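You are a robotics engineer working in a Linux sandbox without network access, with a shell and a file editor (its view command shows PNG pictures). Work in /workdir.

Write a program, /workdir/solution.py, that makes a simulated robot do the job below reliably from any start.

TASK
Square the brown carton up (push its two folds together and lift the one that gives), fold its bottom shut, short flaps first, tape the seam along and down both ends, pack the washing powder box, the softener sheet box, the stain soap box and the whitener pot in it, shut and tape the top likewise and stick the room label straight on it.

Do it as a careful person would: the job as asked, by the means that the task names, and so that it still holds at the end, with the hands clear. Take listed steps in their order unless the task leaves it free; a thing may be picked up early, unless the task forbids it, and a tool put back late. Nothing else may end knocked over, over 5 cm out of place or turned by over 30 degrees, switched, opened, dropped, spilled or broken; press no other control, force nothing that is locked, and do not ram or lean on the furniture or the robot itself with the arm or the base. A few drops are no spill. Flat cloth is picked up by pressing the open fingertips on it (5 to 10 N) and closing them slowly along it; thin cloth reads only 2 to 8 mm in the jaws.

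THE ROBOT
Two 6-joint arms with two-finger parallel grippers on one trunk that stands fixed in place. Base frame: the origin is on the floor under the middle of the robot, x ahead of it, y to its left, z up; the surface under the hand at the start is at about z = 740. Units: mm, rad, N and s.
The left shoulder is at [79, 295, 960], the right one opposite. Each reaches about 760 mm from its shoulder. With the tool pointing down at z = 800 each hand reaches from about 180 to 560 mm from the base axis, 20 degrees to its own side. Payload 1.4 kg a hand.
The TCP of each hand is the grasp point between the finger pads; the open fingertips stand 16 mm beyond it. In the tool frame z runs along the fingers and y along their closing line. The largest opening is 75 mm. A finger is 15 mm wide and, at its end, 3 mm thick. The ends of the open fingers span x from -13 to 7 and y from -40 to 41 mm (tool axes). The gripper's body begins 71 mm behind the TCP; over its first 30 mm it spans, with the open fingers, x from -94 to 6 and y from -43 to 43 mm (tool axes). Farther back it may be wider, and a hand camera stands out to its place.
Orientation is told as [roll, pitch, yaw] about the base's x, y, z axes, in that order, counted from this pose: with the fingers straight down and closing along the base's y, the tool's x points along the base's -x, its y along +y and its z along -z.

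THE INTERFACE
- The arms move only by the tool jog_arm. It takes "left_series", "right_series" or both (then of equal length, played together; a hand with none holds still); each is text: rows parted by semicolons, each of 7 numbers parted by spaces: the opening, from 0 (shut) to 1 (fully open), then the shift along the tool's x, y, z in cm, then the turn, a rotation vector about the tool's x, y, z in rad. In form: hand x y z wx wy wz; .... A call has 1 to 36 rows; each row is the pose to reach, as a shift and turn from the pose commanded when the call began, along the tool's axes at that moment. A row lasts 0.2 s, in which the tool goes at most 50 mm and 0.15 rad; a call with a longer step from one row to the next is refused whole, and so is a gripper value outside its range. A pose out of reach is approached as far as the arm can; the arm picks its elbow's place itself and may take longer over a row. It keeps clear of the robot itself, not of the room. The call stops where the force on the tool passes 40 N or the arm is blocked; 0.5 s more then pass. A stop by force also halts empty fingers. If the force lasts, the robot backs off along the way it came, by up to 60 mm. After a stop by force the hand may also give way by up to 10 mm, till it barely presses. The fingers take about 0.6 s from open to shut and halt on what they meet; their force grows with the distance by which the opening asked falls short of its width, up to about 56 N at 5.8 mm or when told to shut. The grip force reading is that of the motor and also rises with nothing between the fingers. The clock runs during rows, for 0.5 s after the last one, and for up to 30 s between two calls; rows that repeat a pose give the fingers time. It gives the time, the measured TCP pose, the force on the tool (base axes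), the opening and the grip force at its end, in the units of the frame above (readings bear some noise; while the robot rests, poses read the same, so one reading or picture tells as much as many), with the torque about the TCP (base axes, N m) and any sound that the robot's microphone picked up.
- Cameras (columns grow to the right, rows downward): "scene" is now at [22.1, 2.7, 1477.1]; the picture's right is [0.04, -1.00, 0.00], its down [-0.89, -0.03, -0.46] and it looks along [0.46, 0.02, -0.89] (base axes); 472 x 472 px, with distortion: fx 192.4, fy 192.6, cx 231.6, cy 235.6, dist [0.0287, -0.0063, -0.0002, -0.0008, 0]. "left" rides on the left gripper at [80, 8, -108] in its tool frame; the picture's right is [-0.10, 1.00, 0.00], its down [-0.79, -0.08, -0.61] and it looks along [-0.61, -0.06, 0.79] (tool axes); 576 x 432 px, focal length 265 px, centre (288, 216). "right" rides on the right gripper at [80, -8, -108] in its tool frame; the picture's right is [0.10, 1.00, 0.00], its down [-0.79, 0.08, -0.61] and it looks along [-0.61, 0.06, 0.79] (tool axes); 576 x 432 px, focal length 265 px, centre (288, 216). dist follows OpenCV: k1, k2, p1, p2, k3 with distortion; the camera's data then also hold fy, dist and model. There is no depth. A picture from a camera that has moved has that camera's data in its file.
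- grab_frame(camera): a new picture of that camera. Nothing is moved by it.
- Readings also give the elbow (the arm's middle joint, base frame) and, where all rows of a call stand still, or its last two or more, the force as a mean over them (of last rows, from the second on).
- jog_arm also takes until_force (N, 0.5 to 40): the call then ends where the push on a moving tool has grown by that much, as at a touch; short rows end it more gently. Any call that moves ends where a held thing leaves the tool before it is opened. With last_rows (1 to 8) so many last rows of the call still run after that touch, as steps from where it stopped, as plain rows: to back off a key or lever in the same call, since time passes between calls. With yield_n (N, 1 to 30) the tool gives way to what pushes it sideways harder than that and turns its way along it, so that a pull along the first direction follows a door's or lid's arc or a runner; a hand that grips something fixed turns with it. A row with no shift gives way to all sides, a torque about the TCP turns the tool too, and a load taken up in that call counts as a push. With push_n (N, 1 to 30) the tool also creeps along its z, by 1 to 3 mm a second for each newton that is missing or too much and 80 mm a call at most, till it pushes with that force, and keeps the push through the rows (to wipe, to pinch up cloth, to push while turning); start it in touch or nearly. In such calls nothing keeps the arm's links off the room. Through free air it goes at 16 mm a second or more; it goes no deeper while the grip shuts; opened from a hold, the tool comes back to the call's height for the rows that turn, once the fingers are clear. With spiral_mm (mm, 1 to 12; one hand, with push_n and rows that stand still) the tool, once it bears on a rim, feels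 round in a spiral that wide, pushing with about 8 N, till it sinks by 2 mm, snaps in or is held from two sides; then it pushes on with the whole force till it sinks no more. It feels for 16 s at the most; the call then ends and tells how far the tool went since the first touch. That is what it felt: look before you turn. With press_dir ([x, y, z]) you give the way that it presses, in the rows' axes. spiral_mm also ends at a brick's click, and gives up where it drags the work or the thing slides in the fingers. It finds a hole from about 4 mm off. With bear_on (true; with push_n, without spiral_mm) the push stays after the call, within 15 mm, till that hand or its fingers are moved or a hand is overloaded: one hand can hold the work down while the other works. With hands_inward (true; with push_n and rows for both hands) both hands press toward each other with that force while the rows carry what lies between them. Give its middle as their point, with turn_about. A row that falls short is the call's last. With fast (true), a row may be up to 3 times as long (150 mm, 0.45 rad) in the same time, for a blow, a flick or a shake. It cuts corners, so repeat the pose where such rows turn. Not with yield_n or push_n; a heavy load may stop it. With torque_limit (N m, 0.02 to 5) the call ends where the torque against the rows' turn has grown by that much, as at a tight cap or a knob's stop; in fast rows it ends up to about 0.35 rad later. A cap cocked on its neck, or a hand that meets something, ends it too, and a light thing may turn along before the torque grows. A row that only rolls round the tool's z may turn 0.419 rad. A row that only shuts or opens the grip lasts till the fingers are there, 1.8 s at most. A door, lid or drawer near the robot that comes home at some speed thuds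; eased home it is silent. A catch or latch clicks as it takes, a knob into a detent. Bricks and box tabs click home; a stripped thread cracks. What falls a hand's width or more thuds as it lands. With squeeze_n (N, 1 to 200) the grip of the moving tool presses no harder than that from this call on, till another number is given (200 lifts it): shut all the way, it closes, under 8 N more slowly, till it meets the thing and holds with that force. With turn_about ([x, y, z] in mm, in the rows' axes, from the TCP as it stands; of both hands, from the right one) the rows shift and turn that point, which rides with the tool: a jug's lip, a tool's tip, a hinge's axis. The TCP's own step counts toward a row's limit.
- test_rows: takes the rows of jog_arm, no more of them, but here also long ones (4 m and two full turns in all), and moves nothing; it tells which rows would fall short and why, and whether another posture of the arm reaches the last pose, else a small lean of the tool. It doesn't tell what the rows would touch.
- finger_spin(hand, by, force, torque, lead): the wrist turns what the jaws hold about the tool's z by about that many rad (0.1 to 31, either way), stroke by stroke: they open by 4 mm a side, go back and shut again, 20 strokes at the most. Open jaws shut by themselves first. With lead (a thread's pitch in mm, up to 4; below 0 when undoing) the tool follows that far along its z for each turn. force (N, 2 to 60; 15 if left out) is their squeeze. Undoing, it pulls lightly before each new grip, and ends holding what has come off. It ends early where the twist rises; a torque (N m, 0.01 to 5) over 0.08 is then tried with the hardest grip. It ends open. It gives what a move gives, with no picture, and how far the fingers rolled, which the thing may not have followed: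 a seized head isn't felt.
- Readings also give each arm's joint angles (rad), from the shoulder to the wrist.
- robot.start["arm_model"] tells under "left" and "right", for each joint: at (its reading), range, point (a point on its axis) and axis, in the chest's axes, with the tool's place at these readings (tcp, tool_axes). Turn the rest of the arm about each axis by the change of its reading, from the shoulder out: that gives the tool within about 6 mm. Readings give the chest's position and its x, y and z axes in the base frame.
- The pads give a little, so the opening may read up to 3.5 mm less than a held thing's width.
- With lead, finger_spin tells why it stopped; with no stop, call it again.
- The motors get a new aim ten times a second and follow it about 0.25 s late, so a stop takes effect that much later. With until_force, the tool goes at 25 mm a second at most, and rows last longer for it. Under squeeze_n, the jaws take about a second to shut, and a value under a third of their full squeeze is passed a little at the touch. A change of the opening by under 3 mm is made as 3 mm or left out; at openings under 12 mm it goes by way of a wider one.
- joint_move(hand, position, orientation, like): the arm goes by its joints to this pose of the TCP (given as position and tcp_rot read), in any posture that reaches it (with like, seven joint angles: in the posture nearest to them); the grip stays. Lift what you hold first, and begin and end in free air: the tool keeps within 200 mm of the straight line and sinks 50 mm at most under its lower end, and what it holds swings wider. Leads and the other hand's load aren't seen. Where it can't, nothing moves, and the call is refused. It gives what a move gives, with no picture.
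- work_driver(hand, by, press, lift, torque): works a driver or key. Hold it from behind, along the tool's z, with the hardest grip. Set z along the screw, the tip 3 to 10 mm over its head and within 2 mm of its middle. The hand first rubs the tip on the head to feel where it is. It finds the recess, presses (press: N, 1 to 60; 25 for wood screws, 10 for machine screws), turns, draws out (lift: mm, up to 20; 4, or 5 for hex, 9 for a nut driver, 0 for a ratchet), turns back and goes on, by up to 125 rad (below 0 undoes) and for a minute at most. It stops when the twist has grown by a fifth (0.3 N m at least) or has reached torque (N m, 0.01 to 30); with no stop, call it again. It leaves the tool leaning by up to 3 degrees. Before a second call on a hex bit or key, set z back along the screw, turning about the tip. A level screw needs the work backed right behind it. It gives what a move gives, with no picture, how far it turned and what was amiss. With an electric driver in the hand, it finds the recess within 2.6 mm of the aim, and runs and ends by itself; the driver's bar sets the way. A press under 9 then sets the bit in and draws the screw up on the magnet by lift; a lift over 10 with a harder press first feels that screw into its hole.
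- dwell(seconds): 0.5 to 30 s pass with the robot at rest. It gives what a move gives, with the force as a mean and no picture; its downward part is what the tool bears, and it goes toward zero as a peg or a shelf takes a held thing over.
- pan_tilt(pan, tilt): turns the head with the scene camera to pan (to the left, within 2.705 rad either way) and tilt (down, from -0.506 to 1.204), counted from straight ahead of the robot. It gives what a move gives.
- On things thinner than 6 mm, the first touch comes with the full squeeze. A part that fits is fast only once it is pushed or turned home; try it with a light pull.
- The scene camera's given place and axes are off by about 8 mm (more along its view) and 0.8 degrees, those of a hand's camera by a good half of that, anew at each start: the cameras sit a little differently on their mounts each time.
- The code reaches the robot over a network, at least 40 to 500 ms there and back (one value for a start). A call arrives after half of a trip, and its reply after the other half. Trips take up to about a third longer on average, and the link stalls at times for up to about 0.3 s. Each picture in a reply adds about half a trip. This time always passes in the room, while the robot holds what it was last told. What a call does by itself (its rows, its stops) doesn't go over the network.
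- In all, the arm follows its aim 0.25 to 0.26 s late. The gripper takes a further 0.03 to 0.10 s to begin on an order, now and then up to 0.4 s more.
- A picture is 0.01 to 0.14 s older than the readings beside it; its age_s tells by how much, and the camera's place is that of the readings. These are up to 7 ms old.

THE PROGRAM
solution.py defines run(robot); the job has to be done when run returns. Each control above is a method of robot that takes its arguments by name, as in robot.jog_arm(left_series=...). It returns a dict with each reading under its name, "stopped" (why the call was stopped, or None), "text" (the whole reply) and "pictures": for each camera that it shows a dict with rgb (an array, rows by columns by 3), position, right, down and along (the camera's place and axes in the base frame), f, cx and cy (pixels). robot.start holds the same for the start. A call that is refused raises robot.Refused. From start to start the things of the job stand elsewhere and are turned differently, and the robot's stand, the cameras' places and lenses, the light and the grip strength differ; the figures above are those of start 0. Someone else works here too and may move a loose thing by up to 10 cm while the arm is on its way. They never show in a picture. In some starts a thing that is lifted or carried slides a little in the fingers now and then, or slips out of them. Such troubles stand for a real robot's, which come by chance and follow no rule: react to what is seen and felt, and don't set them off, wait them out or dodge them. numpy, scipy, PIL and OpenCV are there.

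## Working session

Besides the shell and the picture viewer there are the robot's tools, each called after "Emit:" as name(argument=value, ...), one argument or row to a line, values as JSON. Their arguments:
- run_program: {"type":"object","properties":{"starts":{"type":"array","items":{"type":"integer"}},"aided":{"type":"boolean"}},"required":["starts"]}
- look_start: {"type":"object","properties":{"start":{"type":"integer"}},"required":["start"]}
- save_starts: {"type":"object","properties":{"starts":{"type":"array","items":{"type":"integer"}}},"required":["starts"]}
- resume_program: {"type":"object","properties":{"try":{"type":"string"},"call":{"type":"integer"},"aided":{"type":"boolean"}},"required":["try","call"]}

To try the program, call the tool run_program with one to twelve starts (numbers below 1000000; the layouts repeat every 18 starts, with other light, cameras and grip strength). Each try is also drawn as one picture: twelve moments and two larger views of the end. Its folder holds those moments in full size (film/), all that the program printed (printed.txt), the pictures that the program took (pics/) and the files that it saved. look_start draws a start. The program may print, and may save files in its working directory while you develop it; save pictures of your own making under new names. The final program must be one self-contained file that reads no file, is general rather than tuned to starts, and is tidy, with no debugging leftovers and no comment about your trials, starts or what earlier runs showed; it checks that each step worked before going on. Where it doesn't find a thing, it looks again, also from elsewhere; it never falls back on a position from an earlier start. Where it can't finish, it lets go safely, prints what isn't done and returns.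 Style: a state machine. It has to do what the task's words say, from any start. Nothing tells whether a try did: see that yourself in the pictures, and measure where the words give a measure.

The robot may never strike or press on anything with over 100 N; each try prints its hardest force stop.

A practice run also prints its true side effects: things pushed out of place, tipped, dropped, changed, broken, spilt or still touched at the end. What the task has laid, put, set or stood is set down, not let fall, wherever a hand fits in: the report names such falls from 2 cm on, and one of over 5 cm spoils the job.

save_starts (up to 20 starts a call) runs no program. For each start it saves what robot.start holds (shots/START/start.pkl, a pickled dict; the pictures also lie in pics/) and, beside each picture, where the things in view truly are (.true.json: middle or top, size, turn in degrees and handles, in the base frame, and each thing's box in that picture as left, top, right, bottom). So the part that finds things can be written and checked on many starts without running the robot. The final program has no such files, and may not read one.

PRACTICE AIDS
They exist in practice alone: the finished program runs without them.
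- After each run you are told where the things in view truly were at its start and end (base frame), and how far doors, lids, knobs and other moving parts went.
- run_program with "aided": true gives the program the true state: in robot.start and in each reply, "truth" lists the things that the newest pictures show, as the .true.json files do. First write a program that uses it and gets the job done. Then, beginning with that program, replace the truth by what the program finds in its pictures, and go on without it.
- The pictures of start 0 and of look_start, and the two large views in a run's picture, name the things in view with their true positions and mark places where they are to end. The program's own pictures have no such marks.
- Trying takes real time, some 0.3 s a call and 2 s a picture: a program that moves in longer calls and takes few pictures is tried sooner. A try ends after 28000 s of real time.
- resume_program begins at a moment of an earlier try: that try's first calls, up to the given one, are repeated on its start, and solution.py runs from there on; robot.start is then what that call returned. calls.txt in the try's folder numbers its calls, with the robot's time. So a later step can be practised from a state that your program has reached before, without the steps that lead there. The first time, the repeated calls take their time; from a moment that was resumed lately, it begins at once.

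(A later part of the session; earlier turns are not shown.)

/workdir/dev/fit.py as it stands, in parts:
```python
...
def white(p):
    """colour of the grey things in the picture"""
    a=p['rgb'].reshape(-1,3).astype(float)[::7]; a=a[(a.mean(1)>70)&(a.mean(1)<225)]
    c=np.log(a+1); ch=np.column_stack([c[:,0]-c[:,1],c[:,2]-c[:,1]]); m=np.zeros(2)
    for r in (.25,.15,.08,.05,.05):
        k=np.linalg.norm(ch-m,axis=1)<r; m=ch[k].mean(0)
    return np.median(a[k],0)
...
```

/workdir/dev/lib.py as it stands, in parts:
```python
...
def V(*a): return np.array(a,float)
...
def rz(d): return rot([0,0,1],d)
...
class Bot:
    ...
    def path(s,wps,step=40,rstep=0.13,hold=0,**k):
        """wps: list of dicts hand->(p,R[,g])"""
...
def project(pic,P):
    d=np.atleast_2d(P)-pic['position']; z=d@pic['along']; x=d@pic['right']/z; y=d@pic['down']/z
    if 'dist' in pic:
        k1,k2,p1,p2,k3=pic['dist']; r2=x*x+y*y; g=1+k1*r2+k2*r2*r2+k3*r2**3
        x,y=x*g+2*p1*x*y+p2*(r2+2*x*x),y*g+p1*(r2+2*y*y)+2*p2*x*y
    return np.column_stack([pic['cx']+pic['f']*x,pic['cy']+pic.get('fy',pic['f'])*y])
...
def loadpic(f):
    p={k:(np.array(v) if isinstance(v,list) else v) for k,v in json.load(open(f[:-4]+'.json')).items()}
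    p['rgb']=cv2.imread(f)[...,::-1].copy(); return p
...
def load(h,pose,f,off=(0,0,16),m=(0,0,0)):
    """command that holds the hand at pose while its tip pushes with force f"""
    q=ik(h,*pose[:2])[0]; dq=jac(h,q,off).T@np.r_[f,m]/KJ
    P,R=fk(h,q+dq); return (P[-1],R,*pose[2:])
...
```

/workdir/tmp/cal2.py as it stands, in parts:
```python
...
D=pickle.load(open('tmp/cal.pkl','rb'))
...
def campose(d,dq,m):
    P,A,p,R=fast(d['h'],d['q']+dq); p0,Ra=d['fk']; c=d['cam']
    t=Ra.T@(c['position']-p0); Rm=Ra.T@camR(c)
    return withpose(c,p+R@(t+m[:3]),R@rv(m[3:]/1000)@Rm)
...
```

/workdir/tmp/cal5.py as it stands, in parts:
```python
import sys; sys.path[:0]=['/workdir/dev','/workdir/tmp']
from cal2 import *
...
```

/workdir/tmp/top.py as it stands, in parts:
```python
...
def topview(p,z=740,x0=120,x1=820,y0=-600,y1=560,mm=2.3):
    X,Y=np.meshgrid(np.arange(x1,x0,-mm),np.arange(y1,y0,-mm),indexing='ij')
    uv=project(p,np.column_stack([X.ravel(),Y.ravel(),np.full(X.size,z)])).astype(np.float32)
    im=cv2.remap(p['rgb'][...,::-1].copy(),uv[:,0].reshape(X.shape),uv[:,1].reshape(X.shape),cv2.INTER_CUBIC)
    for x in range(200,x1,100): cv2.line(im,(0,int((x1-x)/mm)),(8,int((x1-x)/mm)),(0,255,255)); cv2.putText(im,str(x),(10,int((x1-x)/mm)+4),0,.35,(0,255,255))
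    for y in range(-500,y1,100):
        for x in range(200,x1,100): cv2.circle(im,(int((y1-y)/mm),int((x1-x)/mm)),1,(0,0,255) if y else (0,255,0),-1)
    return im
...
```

```bash
cd /workdir; for n in 022 039 044 047 048 056; do echo "#### $n"; tail -n +3 runs/${n}_start0/solution.py; done; echo; cat runs/047_start0/printed.txt | cut -c1-200
```

```text
#### 022
def run(robot):
    b=Bot(robot); t0=time.time()
    drag(b,V(415,-75,740))
    square(b,45,top=118)
    b.pic('scene'); c,n,ax=tube(b); print(c,n,ax,time.time()-t0)
    standup(b,c,np.degrees(np.arctan2(-n[0],n[1])),b.T('left wall')['now'],(400,-20))
    b.pic('scene'); b.carton(); print(time.time()-t0)
#### 039
def run(robot):
    b=Bot(robot,res=(22,21)); Z=V(0,0,1)
    RL=b.cmd['left'][1]; off=V(0,20,14); yB=42; x=406
    def A(th): t=np.radians(th); return V(x,yB+220*np.cos(t),742+220*np.sin(t))
    pr,RR=b.cmd['right']
    b.path([dict(left=tip(A(t),RL,off),n=1) for t in range(112,95,-3)],hold=1); b.carton()
    prop=tip(V(x,yB+2,921),RL,(0,38,16))
    b.path([dict(left=(*prop,1),right=(pr+V(0,0,-8),RR),n=5)],hold=1); b.carton(); b.show()
    b.path([dict(left=load('left',prop,(0,0,-3),(0,-38,16)),n=2)],hold=1); b.carton()
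    b.path([dict(right=(pr+(0,-50,20),RR),n=4),dict(right=(pr+(0,-80,150),RR))],hold=1); b.carton(); b.pic('scene')
    c=V(x,yB-75,852); Rc=ry(-90); R=aim(15,50,-45)
    if not DRY: t=b.T('left bottom flap'); print(t)
    def F(al,f=0,gap=3):
        p,n=fpt(c,Rc,1,al,55,gap); P=tip(p,R)
        return dict(right=load('right',P,f*n),n=1)
    b.path([dict(right=tip(V(300,-170,1020),R)),F(0,0,50)|dict(n=3),F(0,0,10)|dict(n=3)],hold=1); b.show(hands=['right'])
    for a0,a1 in ((0,30),(30,60),(60,80)):
        b.path([F(a,min(3,a/8)) for a in range(a0+5,a1+1,5)],hold=2); b.carton()
    b.show(); b.pic('right')
    b.path([F(a,0,8) for a in (70,60,50,40)]+[F(20,0,40)|dict(n=3),dict(right=tip(V(300,-200,1020),R))],hold=1); b.carton()
    p=b.cmd['left'][0]; b.path([dict(left=(p+V(0,50,40),RL),n=6),dict(left=(p+V(0,130,40),RL))],hold=1); b.carton(); b.dwell(3); b.carton(); b.pic('scene')
#### 044
def run(robot):
    b=Bot(robot,res=(39,26)); Z=V(0,0,1)
    c=V(407,-56,853); Rc=ry(-90); b.obs=panels(c,Rc,(0,None,0,0))
    P=lambda back,g,be=22: fpinch(c,Rc,55,-1,20,be,48,g,back)
    A=P(75,.8)
    b.move(right=(b.cmd['right'][0]+V(0,-60,60),None)); b.path(jline('right',b.cmd['right'],(A[0]+V(0,-150,20),A[1],.8)))
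    b.path([dict(right=A),dict(right=P(0,.8),step=15)],hold=1); b.carton(); b.show(); b.pic('right')
    b.path([dict(right=P(0,0),n=6)],hold=2); b.carton(); b.show(); b.pic('right')
    p,RL=b.pose('left'); b.path([dict(left=(p+V(0,0,8),RL),n=4),dict(left=(p+V(0,25,40),RL),n=4),dict(left=(p+V(0,200,40),RL))],hold=1); b.carton()
    c1=V(385,-20,861); b.obs=()
    def S(t):
        return dict(right=fpinch(c+(c1-c)*t+Z*(45*np.sin(np.pi*t)**.6+(t>0)*(t<1)*20),ry(-90+90*t),55,-1,20,22*max(0,1-3*t),48))
    b.path([S(t) for t in np.arange(1,7)/12],hold=1); b.carton(); b.pic('scene')
    b.path([S(t) for t in np.arange(7,12)/12]+[dict(right=(S(1)['right'][0]+25*Z,S(1)['right'][1]))],hold=1); b.carton()
    b.path([S(1)|dict(n=5)],hold=2); b.carton(); b.show(); b.pic('scene')
    c,psi=box(b,(385,-20,863,0)); print(c,psi)
    b.obs=panels(c,rz(psi))
    W=shortw(c+rz(psi)@V(0,130,30),psi,0,None,28); b.path(jline('left',b.cmd['left'],W['left']))
    b.path([shortw(c,psi,0,None,25)],hold=1); b.carton(); b.obs=()
    for a0,a1 in ((-5,45),(45,90),(90,130)):
        b.path([shortw(c,psi,a,None) for a in range(a0+5,a1+1,5)],hold=2); b.carton(); print(box(b))
    b.show(); b.pic('scene')
    b.path([shortw(c,psi,a,None,10,0,0) for a in (120,105,90,75)]+[dict(left=tip(c+V(-70,20,150),aim(-35,45,0)))],hold=1); b.carton(); print(box(b))
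#### 047
def run(robot):
    b=Bot(robot,res=(44,33)); Z=V(0,0,1); I=np.eye(3); a=55; lat=20; be=22
    c=V(407,-56,853); c1=V(365,-50,861)
    def S(t,up=0):
        return dict(right=fpinch(c+(c1-c)*t+V(0,40*t,0)*(up>0)+Z*(35*np.sin(np.pi*t)**.6+up),ry(-90+90*t),a,-1,lat,be*max(0,1-3*t)+8*min(1,3*t),46))
    b.path([S(t,30) for t in np.arange(1,13)/12],hold=1); b.carton(); b.show(hands=['right'])
    b.path([S(1,-8)|dict(n=6)],hold=2); b.carton(); b.show(hands=['right'])
    c,psi=endpose(b,dry=(365,-50,863,0)); print(c,psi); Rc=rz(psi)
    RL=aim(-60,50,30); L=lambda x,y,z,**k: dict(k,left=(*tip(c+Rc@V(x,y,z),RL),.02))
    b.obs=panels(c,Rc)
    b.path(jline('left',b.cmd['left'],L(-20,60,190)['left']))
    b.path([L(0,-40,170),L(0,-40,95,n=4)]); b.carton(); b.obs=()
    b.path([L(-60,105,95,step=20)],hold=2); b.carton(); b.show()
    b.path([L(-50,30,95,n=5),L(-50,30,170,n=3),L(-150,30,170),L(-160,20,110)]); b.carton()
    c,psi=nearpose(b,(365,-50,863,0)); print(c,psi); b.pic('scene')
    def N(x):
        p,n=fpt(c,rz(psi),0,x,52,3); return dict(left=(*load('left',tip(p,aim(-40,45+15*np.clip(x/90,0,1),30)),n*np.clip(x/5,0,7)),.02))
    for a0,a1 in ((-15,30),(30,60),(60,90),(90,125)):
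        b.path([N(x) for x in range(a0+5,a1+1,5)],hold=2); b.carton(); print(nearpose(b),tipnow(b,'left'))
        if a1==60: b.show(); b.move(right=(*b.pose('right'),.5),n=3)
    b.show(); b.pic('scene')
#### 048
def run(robot):
    b=Bot(robot,res=(47,39)); Z=V(0,0,1)
    c0,psi=nearpose(b,(370,-77,863,4)); c1,_=endpose(b,dry=(366,-35,863,4)); Rc=rz(psi); print(c0,c1,psi)
    hold=(*b.pose('right'),0); b.dq={'left':np.zeros(6),'right':ik('right',*b.cmd['right'])[0]-ik('right',*hold[:2])[0]}
    def N(x,z,m,f,el,g=0):
        c=c0+(c1-c0)*m; d=unit(V(z,0,-x)) if x>0 else V(1,0,0)
        w=dict(left=(*tip(c+Rc@V(-108+x,0,48+z),aim(-40,el,30)),.02,Rc@d*f))
        if g==0: w['right']=(*hold[:2],0,-Rc@V(d[0],0,0)*f)
        return w
    say=lambda E:(print(*E,end=''),b.carton())
    b.servo([N(-25,58,0,0,45),N(-5,58,0,0,45),N(8,58,.3,2,45),N(18,56,.7,3,47),N(30,52,1,4,50),N(42,43,1,4,52),N(48,32,1,4,54)],say=say,keep=True); b.show()
    b.move(right=(*b.pose('right'),.5),n=3); b.carton()
    b.servo([N(51,15,1,4,57,1),N(52,0,1,4,60,1),N(50,-15,1,4,60,1),N(45,-27,1,4,60,1)],rep=2,say=say,keep=True)
    b.show(); b.pic('scene')
#### 056
def run(robot):
    b=Bot(robot,res=(55,112)); Z=V(0,0,1)
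    c,psi=box(b,(375,-56,863,10.5)); Rc=rz(psi); print(c,psi); b.carton()
    say=lambda E:(print(*E,end=''),b.carton())
    for h,i in (('left',0),('right',1)):
        S=lambda *a,**k:{h:strad(c,Rc,i,*a,lean=15,**k)}; s=SIDE[h]
        up={h:(*tip(c+Rc@V(-s*85,s*15,140),Rc@ry(-15)@aim(-90*s,50,0)),1)}
        b.obs=panels(c,Rc,(90,90,0,0))[5:]
        b.path([up,S(32,75,17)]); b.obs=()
        b.servo([S(20,75,17),S(0,75,17),S(-20,75,15),S(-38,75,10),S(-40,55,12),S(-40,40,10),S(-40,28,7)],rep=1,say=say); b.show(hands=[h])
        b.dwell(2); b.carton()
        b.path([S(-40,75,10)],hold=3); b.carton()
        b.path([S(32,75,17),up,{h:(*tip(c+Rc@V(0,s*143,220),aim(-s*75,18,0)),.02)}],hold=1); b.carton()
        c,psi=box(b,(*c,psi)); Rc=rz(psi); print(c,psi)
    b.obs=panels(c,Rc,(90,90,0,0))
    def G(h,x,z,f=5):
        s=SIDE[h]; d=unit(V(0,-s*z,-x)) if x>0 else V(0,-s,0); t=np.clip(x/50,0,1)
        return (*tip(c+Rc@V(0,s*(73-x),48+z),aim(-s*75+psi/2,18+12*t,0)),.02,Rc@d*f)
    b.path([{h:G(h,-30,130)[:3] for h in SIDE},{h:G(h,-28,58)[:3] for h in SIDE}]); b.carton(); b.obs=()
    b.servo([{h:G(h,*a) for h in SIDE} for a in ((-15,58,0),(0,58,1),(12,56,2),(24,51,4))],say=say)
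    if not DRY and b.T('front bottom flap') and b.T('front bottom flap')['now']<14: return
    b.servo([{h:G(h,*a) for h in SIDE} for a in ((36,41),(45,30),(51,16),(53,3),(53,0))],rep=1,say=say,keep=True)
    b.show(); b.dwell(5); b.carton(); b.pic('scene')
    b.path([{h:G(h,40,40)[:3] for h in SIDE},{h:G(h,-30,90)[:3] for h in SIDE}],hold=1); b.carton(); b.pic('scene')

    34  C[377.0, 25.0, 871.0] y-154.0 t88 lBf=-2 lw=67.9
34  r p [476.6   1.1 990.7] err [ 2.8 -0.7  0. ] rerr [-0.7 -3.   0.4] F [-13.2  -2.9  -5.3] w 2.6 55.8
    35  C[370.0, 2.0, 871.0] y-154.0 t93 lBf=2.4 lw=68
35  r p [476.3 -26.4 977.5] err [ 2.5 11.8 24.8] rerr [ 2.9 -1.8  0.3] F [ 7.7  2.6 10.4] w 2.6 55.9
[366.3 -34.7 863. ] 4.004172940709395
    37  C[369.0, 1.0, 870.0] y-154.0 t93 btf=3 lBf=2.5 lw=68
    38  C[361.0, 65.0, 865.0] y170.0 t90 btf=3.9 fBf=-2.7 lw=104.1
38  l p [303.7  63.9 979.3] err [  9.8 -10.9   9. ] rerr [-2.1 -2.3  0.2] F [ 3.  -4.7  3.7] w 1.0 0.5
38  r p [474.7 -27.4 974.6] err [ 0.9 10.8 21.9] rerr [ 2.9 -1.8  0.7] F [3.8 3.8 7. ] w 2.6 55.6
    39  C[362.0, 18.0, 865.0] y-166.0 t90 btf=4 lw=80.1
[369.7 -77.3 863. ] 4.004172940709395
    41  C[379.0, 12.0, 864.0] y-164.0 t90 lBf=5 lw=78.5 rBf=12.7
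(array([386.7, -86.3, 863. ]), np.float64(4.004172940709395)) [290.9 -83.7 961.4]
    42  C[388.0, 9.0, 864.0] y-163.0 t90 lBf=6.7 lw=76.8 rBf=15.3
(array([396.7, -93.3, 863. ]), np.float64(4.004172940709395)) [294.4 -82.1 932.5]
42  l p [287.8 -76.1 945.8] err [-15.  -17.7  14.7] rerr [-4.9  0.8 -1.9] F [-8.5  7.2  1.3] w 0.7 0.0
42  r p [490.9 -30.3 972.7] err [17.1  7.9 20. ] rerr [ 2.7 -6.7  0.7] F [3.2 1.7 3.9] w 2.6 56.2
    44  C[410.0, 12.0, 864.0] y-161.0 t90 lBf=4.7 lw=68.1 rBf=8.5
(array([ 411.9, -105.4,  863. ]), np.float64(-2.290610042638491)) [296.7 -66.3 892.5]
    45  C[409.0, 12.0, 864.0] y-160.0 t90 lBf=3.7 lw=68 rBf=6.2
(array([ 412. , -106.3,  863. ]), np.float64(-1.7183580016554743)) [278.6 -67.7 869.8]
45  l p [274.1 -63.3 884.5] err [ 6.3 -1.9 15.9] rerr [-1.1 -1.8 -0.3] F [-0.2 -0.4  4.9] w 1.0 0.1
45  r p [492.1 -29.9 975.5] err [1.2 0.4 2.8] rerr [ 0.1 -0.4  0. ] F [-4.6 -0.1 -2.1] w 37.6 0.1
```

```bash
cd /workdir; python - <<'E'
import json,glob,numpy as np
for i in range(18):
    T={t['name']:t for f in glob.glob(f'shots/{i}/pics/*true.json') for t in json.load(open(f))['things']}
    c=T['brown carton']; a=np.radians(c['yaw']+90); fc=np.array(c['centre'][:2])-75*np.array([-np.sin(a),np.cos(a)])
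    o='%2d flat(%3d,%4d) %3d'%(i,*fc,c['yaw']+90)
    for n in ('goods tray','red tape gun','room label'):
        if n in T:
            t=T[n]; o+='  %s(%3d,%4d) %4d'%(n.split()[-1],*t['centre'][:2],t['yaw'])
            if n=='goods tray':
                a=np.radians(t['yaw']); R=np.array([[np.cos(a),-np.sin(a)],[np.sin(a),np.cos(a)]]); P=np.array([(s*t['size'][0]/2,u*t['size'][1]/2) for s in (1,-1) for u in (1,-1)])@R.T+t['centre'][:2]; o+=' ymin %3d'%P[:,1].min()
    print(o,[ (n,t['centre']) for n,t in T.items() if 'board' in n or 'feeder' in n][:1])
print(T.keys())
E
```

```text
 0 flat(308, -94)   0  tray(350, 319)  145 ymin 153  label(550,-365) -108 []Traceback (most recent call last):
  File "<stdin>", line 4, in <module>
KeyError: 'brown carton'
```

```bash
cd /workdir; python - <<'E'
import json,glob,numpy as np
names=set()
for i in range(18):
    T={t['name']:t for f in glob.glob(f'shots/{i}/pics/*true.json') for t in json.load(open(f))['things']}; names|=set(T)
    o='%2d'%i
    if 'brown carton' in T:
        c=T['brown carton']; a=np.radians(c['yaw']+90); fc=np.array(c['centre'][:2])-75*np.array([-np.sin(a),np.cos(a)]); o+=' flat(%3d,%4d) %3d'%(*fc,c['yaw']+90)
    elif 'brown carton back wall' in T: o+=' back %s'%T['brown carton back wall']['centre']
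    for n in ('goods tray','red tape gun','room label'):
        if n in T:
            t=T[n]; o+='  %s(%3d,%4d) %4d'%(n.split()[-1],*t['centre'][:2],t['yaw'])
            if n=='goods tray':
                a=np.radians(t['yaw']); R=np.array([[np.cos(a),-np.sin(a)],[np.sin(a),np.cos(a)]]); P=np.array([(s*t['size'][0]/2,u*t['size'][1]/2) for s in (1,-1) for u in (1,-1)])@R.T+t['centre'][:2]; o+=' ymin %3d'%P[:,1].min()
    print(o)
print([n for n in names if 'carton' not in n])
E
cat tmp/top.py; cat runs/022_start0/printed.txt | cut -c1-170 | head -34
```

```text
 0 flat(308, -94)   0  tray(350, 319)  145 ymin 153  label(550,-365) -108
 1 back [441.0, -210.0, 751.0]  tray(553, 307)  -41 ymin 142  gun(457,-474)    4  label(680,-435)  -94
 2 flat(367,-125)  25  tray(347, 236)  121 ymin  85  label(631,-426)  -95
 3 flat(382,-105)   4  tray(324, 220)  102 ymin  99  label(620,-360)  -88
 4 flat(312,-118) -20  tray(315, 316)    9 ymin 167  label(580,-457)  -79
 5 flat(438, -33)   0  label(691,-411)  -71
 6 flat(441, -68)  11  gun(399,-333)    8  label(658,-393) -113
 7 flat(428,-131)  14  tray(416, 265) -125 ymin 109  label(641,-505)  -79
 8 flat(265, -65) -23  tray(341, 301)  116 ymin 156  label(549,-405)  -91
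 9 flat(299, -70)   0  tray(310, 321)  -71 ymin 187  label(519,-370)  -90
10 back [493.0, -228.0, 751.0]  tray(530, 276) -125 ymin 120  label(722,-501)  -92
11 flat(427, -57)   8  tray(484, 366)    6 ymin 221  label(632,-403)  -91
12 flat(325, -60)  -7  gun(341,-372)   -3  label(576,-403)  -82
13 flat(387, -80)  -2  tray(414, 295)  -20 ymin 135  label(628,-446)  -79
14 flat(400,-105)  -5  tray(460, 262)  100 ymin 145  label(619,-370)  -90
15 flat(437, -87)   2  tray(503, 305)  -87 ymin 203  label(624,-381)  -94
16 flat(436,-119) -15  tray(497, 263)   40 ymin  98  label(721,-442) -113
17 flat(426,-110)  -3  tray(469, 299)  108 ymin 166  label(691,-385) -106
['washing powder box', 'whitener pot', 'red tape gun', 'stain soap box', 'room label', 'goods tray', 'softener sheet box']
import sys; sys.path.insert(0,'/workdir/dev')
from lib import *
import glob
def topview(p,z=740,x0=120,x1=820,y0=-600,y1=560,mm=2.3):
    X,Y=np.meshgrid(np.arange(x1,x0,-mm),np.arange(y1,y0,-mm),indexing='ij')
    uv=project(p,np.column_stack([X.ravel(),Y.ravel(),np.full(X.size,z)])).astype(np.float32)
    im=cv2.remap(p['rgb'][...,::-1].copy(),uv[:,0].reshape(X.shape),uv[:,1].reshape(X.shape),cv2.INTER_CUBIC)
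    for x in range(200,x1,100): cv2.line(im,(0,int((x1-x)/mm)),(8,int((x1-x)/mm)),(0,255,255)); cv2.putText(im,str(x),(10,int((x1-x)/mm)+4),0,.35,(0,255,255))
    for y in range(-500,y1,100):
        for x in range(200,x1,100): cv2.circle(im,(int((y1-y)/mm),int((x1-x)/mm)),1,(0,0,255) if y else (0,255,0),-1)
    return im
if __name__=='__main__':
    ims=[]
    for s in range(18):
        p=pickle.load(open(f'shots/{s}/start.pkl','rb'))['pictures']['scene']
        im=topview(p); cv2.putText(im,str(s),(440,20),0,.7,(0,255,255),2); ims.append(im)
    cv2.imwrite('tmp/a.png',np.vstack([np.hstack(ims[i:i+3]) for i in range(0,18,3)]))
1  l p [305.8  24.4 767.8] err [  7.9 -10.8  17.6] rerr [-2.2 -1.3 -0.7] F [ 0.  -0.7  7.4] w 2.3 0.1
1  r p [ 303.7 -213.1  765.1] err [6.8 4.4 9.3] rerr [ 0.5 -1.3 -0.3] F [0.1 0.5 9.4] w 2.3 0.0
    2  C[399.0, -4.0, 742.0] y-92.0 t0 lw=2
    3  C[413.0, 0.0, 742.0] y-91.0 t0 lw=2
    4  C[413.0, 0.0, 742.0] y-91.0 t0 lw=2
5  l p [422.2 117.2 767.3] err [7.2 0.6 8.3] rerr [ 0.6 -1.2  0.8] F [ 0.2 -0.4  2.9] w 39.3 0.0
5  r p [ 411.2 -276.5  758.9] err [ 3.  -4.1  9. ] rerr [-0.7 -1.  -0.6] F [ 1.6 -1.2  3.3] w 2.3 0.1
13  l p [405.2  83.3 824.1] err [ -3.3  89.4 -62. ] rerr [21.8  3.6  5.6] F [-1.1 21.6 -2.4] w 40.9 9.1
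13  r p [ 409.7 -260.4  755.7] err [  7.2 -85.2 -10. ] rerr [-18.6  -2.   -1. ] F [ -4.7 -19.8   3.2] w 0.7 0.1
    13  C[407.0, -3.0, 769.0] y-89.0 t14 lw=15.8
    14  C[406.0, -3.0, 769.0] y-89.0 t14 lw=15.7
    15  C[406.0, -5.0, 776.0] y-89.0 t18 lw=19.7
    16  C[409.0, -12.0, 793.0] y-90.0 t28 lw=29.4
    17  C[408.0, -22.0, 809.0] y-89.0 t37 lw=39.1
    18  C[409.0, -36.0, 825.0] y-90.0 t49 lw=51.1
    19  C[406.0, -58.0, 831.0] y-90.0 t54 lw=56.5
    20  C[408.0, 42.0, 853.0] y-90.0 t88 lw=97.3
    21 top C[406.0, 6.0, 848.0] y89.0 t108 lw=116.1
21  l p [399.5 -34.  977.5] err [-1.   0.9 12.3] rerr [-2.1 -1.8 -0.7] F [-6.6  5.   0.1] w 39.3 0.1
21  r p [ 408.4 -123.3  758.4] err [-0.8 -5.6 -5.5] rerr [-3.1  0.8 -1.1] F [-2.  -0.1  1.5] w 2.3 0.1
    26  C[406.0, 36.0, 853.0] y89.0 t93 lw=99.7
    27  C[405.0, 136.0, 764.0] y-94.0 t11 lw=50.2
    28  C[405.0, 136.0, 764.0] y-94.0 t11 lw=50.2
[401.5  77.5 812.5] [  7. 117. -97.] [-1.   0.1  0. ] 298.75580644607544
left -75 -1.3
right -85 0.15
!! reach left row 15 [401.8 220.8 834.4] [-0.19, 1.68, 1.78, -2.83, 0.55, 3.08] -1.3
reach
```

```bash
cd /workdir; cat > tmp/cal6.py <<'E'
import sys; sys.path[:0]=['/workdir/dev','/workdir/tmp']
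from cal2 import *
POSE={4:(312.3,-118.5,-20),12:(325.9,-60.4,-7),15:(437.6,-88.0,2)}
DS={(st,h):[d for k,d in D.items() if k[0]==st and d['h']==h and np.abs(d['x'][:3]).max()<30] for st in (4,12,15) for h in SIDE}
for (st,h),ds in DS.items():
    cx,cy,a=POSE[st]
    for d in ds:
        for k in 'Pen': d[k]=d[k][::3]
        L=(d['P']-V(cx,cy,0))@rz(a); d['L']=L
        d['seg']=np.where(L[:,1]>181.9,0,np.where(L[:,1]<-183.9,1,np.where(L[:,1]>36,2,3)+2*(L[:,0]<0)))
OUT=np.array([(0,1,0),(0,-1,0),(1,0,0),(1,0,0),(-1,0,0),(-1,0,0)])
def res(z,split=False):
    o=[z[:12]/3,z[12:21]/V(1,1,5).repeat(1).tolist().__mul__(3),z[21:27]/10]; rr=[]
    for i,((st,h),ds) in enumerate(DS.items()):
        x=z[27+12*i:39+12*i]; cx,cy,a=POSE[st]; e=z[12+3*(i//2):15+3*(i//2)]; Y=rz(a+np.degrees(e[2]/1000)); r=[]
        for d in ds:
            P=(d['L']+OUT[d['seg']]*z[d['seg']][:,None]+V(0,0,1)*z[6+d['seg']][:,None])@Y.T+V(cx+e[0],cy+e[1],0)
            r.append(np.sum((project(campose(d,(x[6:]+z[21:27]*d['dir'])/1000,x[:6]),P)-d['e'])*d['n'],1))
        rr.append(np.concatenate(r)); o+=[x[:3]/3,x[3:6]/5,x[6:]/25]
    return rr if split else np.concatenate(o+rr)
z=least_squares(res,np.zeros(99),loss='cauchy',f_scale=1,max_nfev=15).x
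print('out',z[:6],'z',z[6:12],'pose',z[12:21],'dir',z[21:27])
for i,(k,r) in enumerate(zip(DS,res(z,True))): print(k,z[27+12*i:39+12*i],'%.2f'%np.median(abs(r)))
E
time python tmp/cal6.py; python - <<'E'
import cv2,numpy as np,glob
F=sorted(glob.glob('/workdir/runs/074_start12/pics/*left.png'))
ims=[cv2.imread(F[i])[::-1,::-1][170:432] for i in (3,5,9,13)]
cv2.imwrite('/workdir/tmp/m.png',cv2.resize(np.vstack([np.hstack(ims[:2]),np.hstack(ims[2:])]),None,fx=1.4,fy=1.4,interpolation=cv2.INTER_CUBIC))
E
```

```text
out [ 4.3 -1.5 -0.8 -2.   4.5  4.8] z [-2.   0.4 -3.4 -0.8  0.7  1.1] pose [-2.4  3.  17.8 -5.8  0.8  2.4  7.9 -4.3  5.1] dir [-2.9 -1.1 -0.2 -0.  -1.9 -2.7]
(4, 'left') [  0.5   2.9  -4.2   0.2  -7.2  12.  -23.5  11.4  22.2  29.4   3.9 -14.2] 0.45
(4, 'right') [  5.3   0.8 -13.3   3.9   0.1  -8.5   7.6   5.1   0.5 -10.3 -40.8  -9.8] 0.48
(12, 'left') [  5.   -1.6 -12.5  -2.9   7.2  15.5   1.9   7.4  15.3  16.3  26.7 -15.8] 0.38
(12, 'right') [  4.1   2.5  -9.3  -6.9  -5.3  -5.9  -5.7   1.5  11.7  16.2 -11.   -6.8] 0.29
(15, 'left') [ -3.8  -1.3  -4.1  -2.1   4.3  -3.2 -20.3  11.6  -3.8  -8.  -37.5   5. ] 0.35
(15, 'right') [  1.7  -5.3  -4.3   0.   -0.1  12.5   1.7   5.3  -8.  -11.3  40.5  13. ] 0.38
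real	0m15.512s
user	0m16.009s
sys	0m0.246s
```

View /workdir/tmp/m.png

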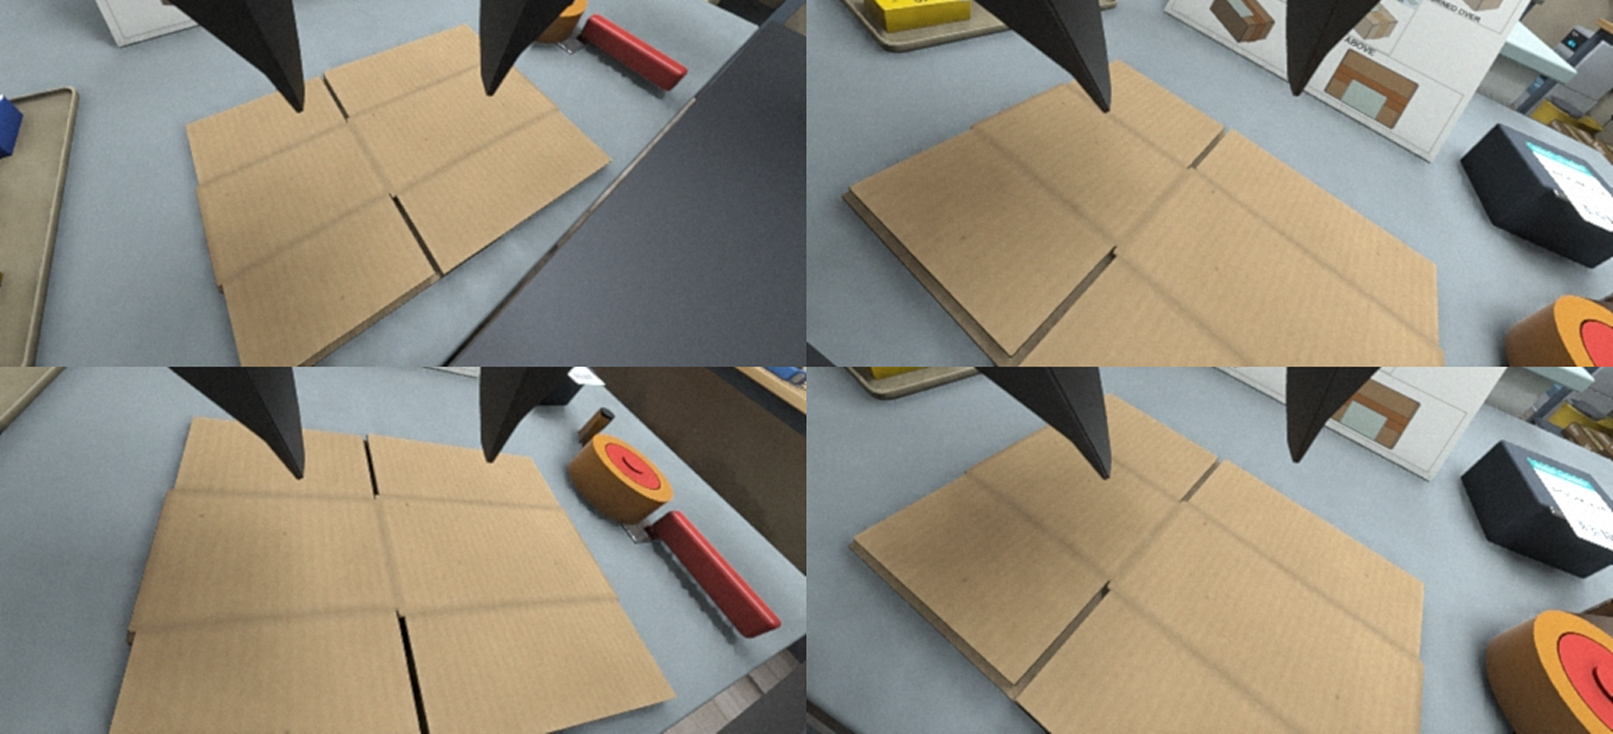

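```bash
cd /workdir; cat > tmp/colr.py <<'E'
import sys; sys.path.insert(0,'/workdir/dev')
from fit import *
import glob,collections
C=collections.defaultdict(list); W=[]
for i in range(18):
    for cam in ('scene','left','right'):
        p=loadpic(f'shots/{i}/pics/000_{cam}.png'); T=json.load(open(glob.glob(f'shots/{i}/pics/000_{cam}*true.json')[0]))['things']
        g=np.array([(x,y,740) for x in range(250,700,10) for y in range(-450,450,10)]); u=project(p,g); k=((g-p['position'])@p['along']>50)&(u>0).all(1)&(u<np.array(p['rgb'].shape[1::-1])-1).all(1)
        a=p['rgb'][u[k,1].astype(int),u[k,0].astype(int)].astype(float); a=a[(a.mean(1)>80)&(a.mean(1)<200)]
        if len(a)<100: continue
        ch=np.log(a[:,[0,2]]+1)-np.log(a[:,[1]]+1); m=V(-.06,.04)
        for r in (.25,.15,.08,.05): k=np.linalg.norm(ch-m,axis=1)<r; m=ch[k].mean(0)
        w=np.median(a[k],0); W.append(w); A=p['rgb']/w
        for t in T:
            n=t['name']
            if 'centre' not in t or ('carton' in n and n!='brown carton back wall'): continue
            c=V(*t['centre']); z=t.get('foot_top_z',[0,752])[1]; Y=rz(t.get('yaw',0)); s=V(*t.get('size',(80,80,0)))/2
            pts=np.array([(a*s[0],b*s[1],0) for a in np.linspace(-.7,.7,9) for b in np.linspace(-.7,.7,9)])@Y.T+V(c[0],c[1],z)
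            if 'tray' in n: pts=np.array([(a*s[0],b*s[1],0) for a in (-.85,.85) for b in np.linspace(-.8,.8,9)])@Y.T+V(c[0],c[1],744)
            u=project(p,pts); k=(u>0).all(1)&(u<np.array(p['rgb'].shape[1::-1])-1).all(1)
            if k.sum()<10: continue
            v=A[u[k,1].astype(int),u[k,0].astype(int)]; ch=np.log(v[:,[0,2]]+.05)-np.log(v[:,[1]]+.05); sat=np.linalg.norm(ch,axis=1); k=sat>=np.percentile(sat,50)
            C[n].append([*np.median(ch[k],0),np.median(v[k].mean(1))])
np.set_printoptions(precision=2)
W=np.array(W); print('white',W.min(0),W.max(0),np.percentile(np.log(W[:,[0,2]]/W[:,[1]]),[0,50,100],axis=0).T)
for n,v in C.items(): print(n,len(v),np.percentile(v,[15,50,85],axis=0).T.round(2).tolist())
p=loadpic('runs/074_start12/pics/005_scene.png'); w=white(p); print(w)
for n,P in dict(hub=(376,-366,798),roll=(376,-322,798),handle=(248,-384,785),board=(600,100,900),label=(560,-403,815),feeder=(640,-460,815)).items():
    u=project(p,V(*P))[0].astype(int); v=p['rgb'][u[1],u[0]]/w; print(n,np.log(v[[0,2]]+.05)-np.log(v[1]+.05),v.mean().round(2))
E
python tmp/colr.py; cat > tmp/t.py <<'E'
import sys; sys.path[:0]=['/workdir/dev','/workdir/tmp']
from top import *
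cv2.imwrite('tmp/m.png',np.hstack([topview(loadpic(f'runs/074_start{s}/pics/005_scene.png')) for s in (4,12,15)]))
E
python tmp/t.py
```

```text
white [128. 133. 135.] [188.5 193.5 203. ] [[-0.13 -0.06  0.03]
 [-0.05  0.02  0.1 ]]
washing powder box 53 [[-0.42, -0.25, 0.01], [0.0, 0.42, 0.58], [0.55, 0.73, 0.89]]
softener sheet box 53 [[0.09, 0.4, 0.53], [0.03, 0.21, 0.29], [0.33, 1.14, 1.23]]
stain soap box 53 [[0.09, 0.17, 0.2], [-1.79, -1.29, -0.16], [0.67, 0.94, 1.11]]
whitener pot 48 [[-0.89, -0.6, 0.08], [-0.6, -0.46, -0.18], [0.42, 0.58, 0.71]]
room label 39 [[-0.01, 0.06, 0.08], [-0.07, -0.03, 0.02], [0.62, 1.37, 1.57]]
brown carton back wall 43 [[0.14, 0.21, 0.22], [-0.29, -0.28, -0.26], [0.96, 1.08, 1.12]]
goods tray 42 [[0.1, 0.11, 0.12], [-0.2, -0.17, -0.07], [0.62, 0.81, 0.88]]
red tape gun 6 [[0.49, 0.74, 0.94], [-0.14, -0.1, -0.09], [0.78, 0.88, 0.99]]
[135. 145. 148.]
hub [ 0.83 -0.06] 1.05
roll [ 0.56 -0.51] 0.84
handle [ 0.78 -0.04] 1.0
board [ 0.05 -0.04] 1.34
label [ 0.07 -0.02] 1.79
feeder [0.   0.01] 1.35
```

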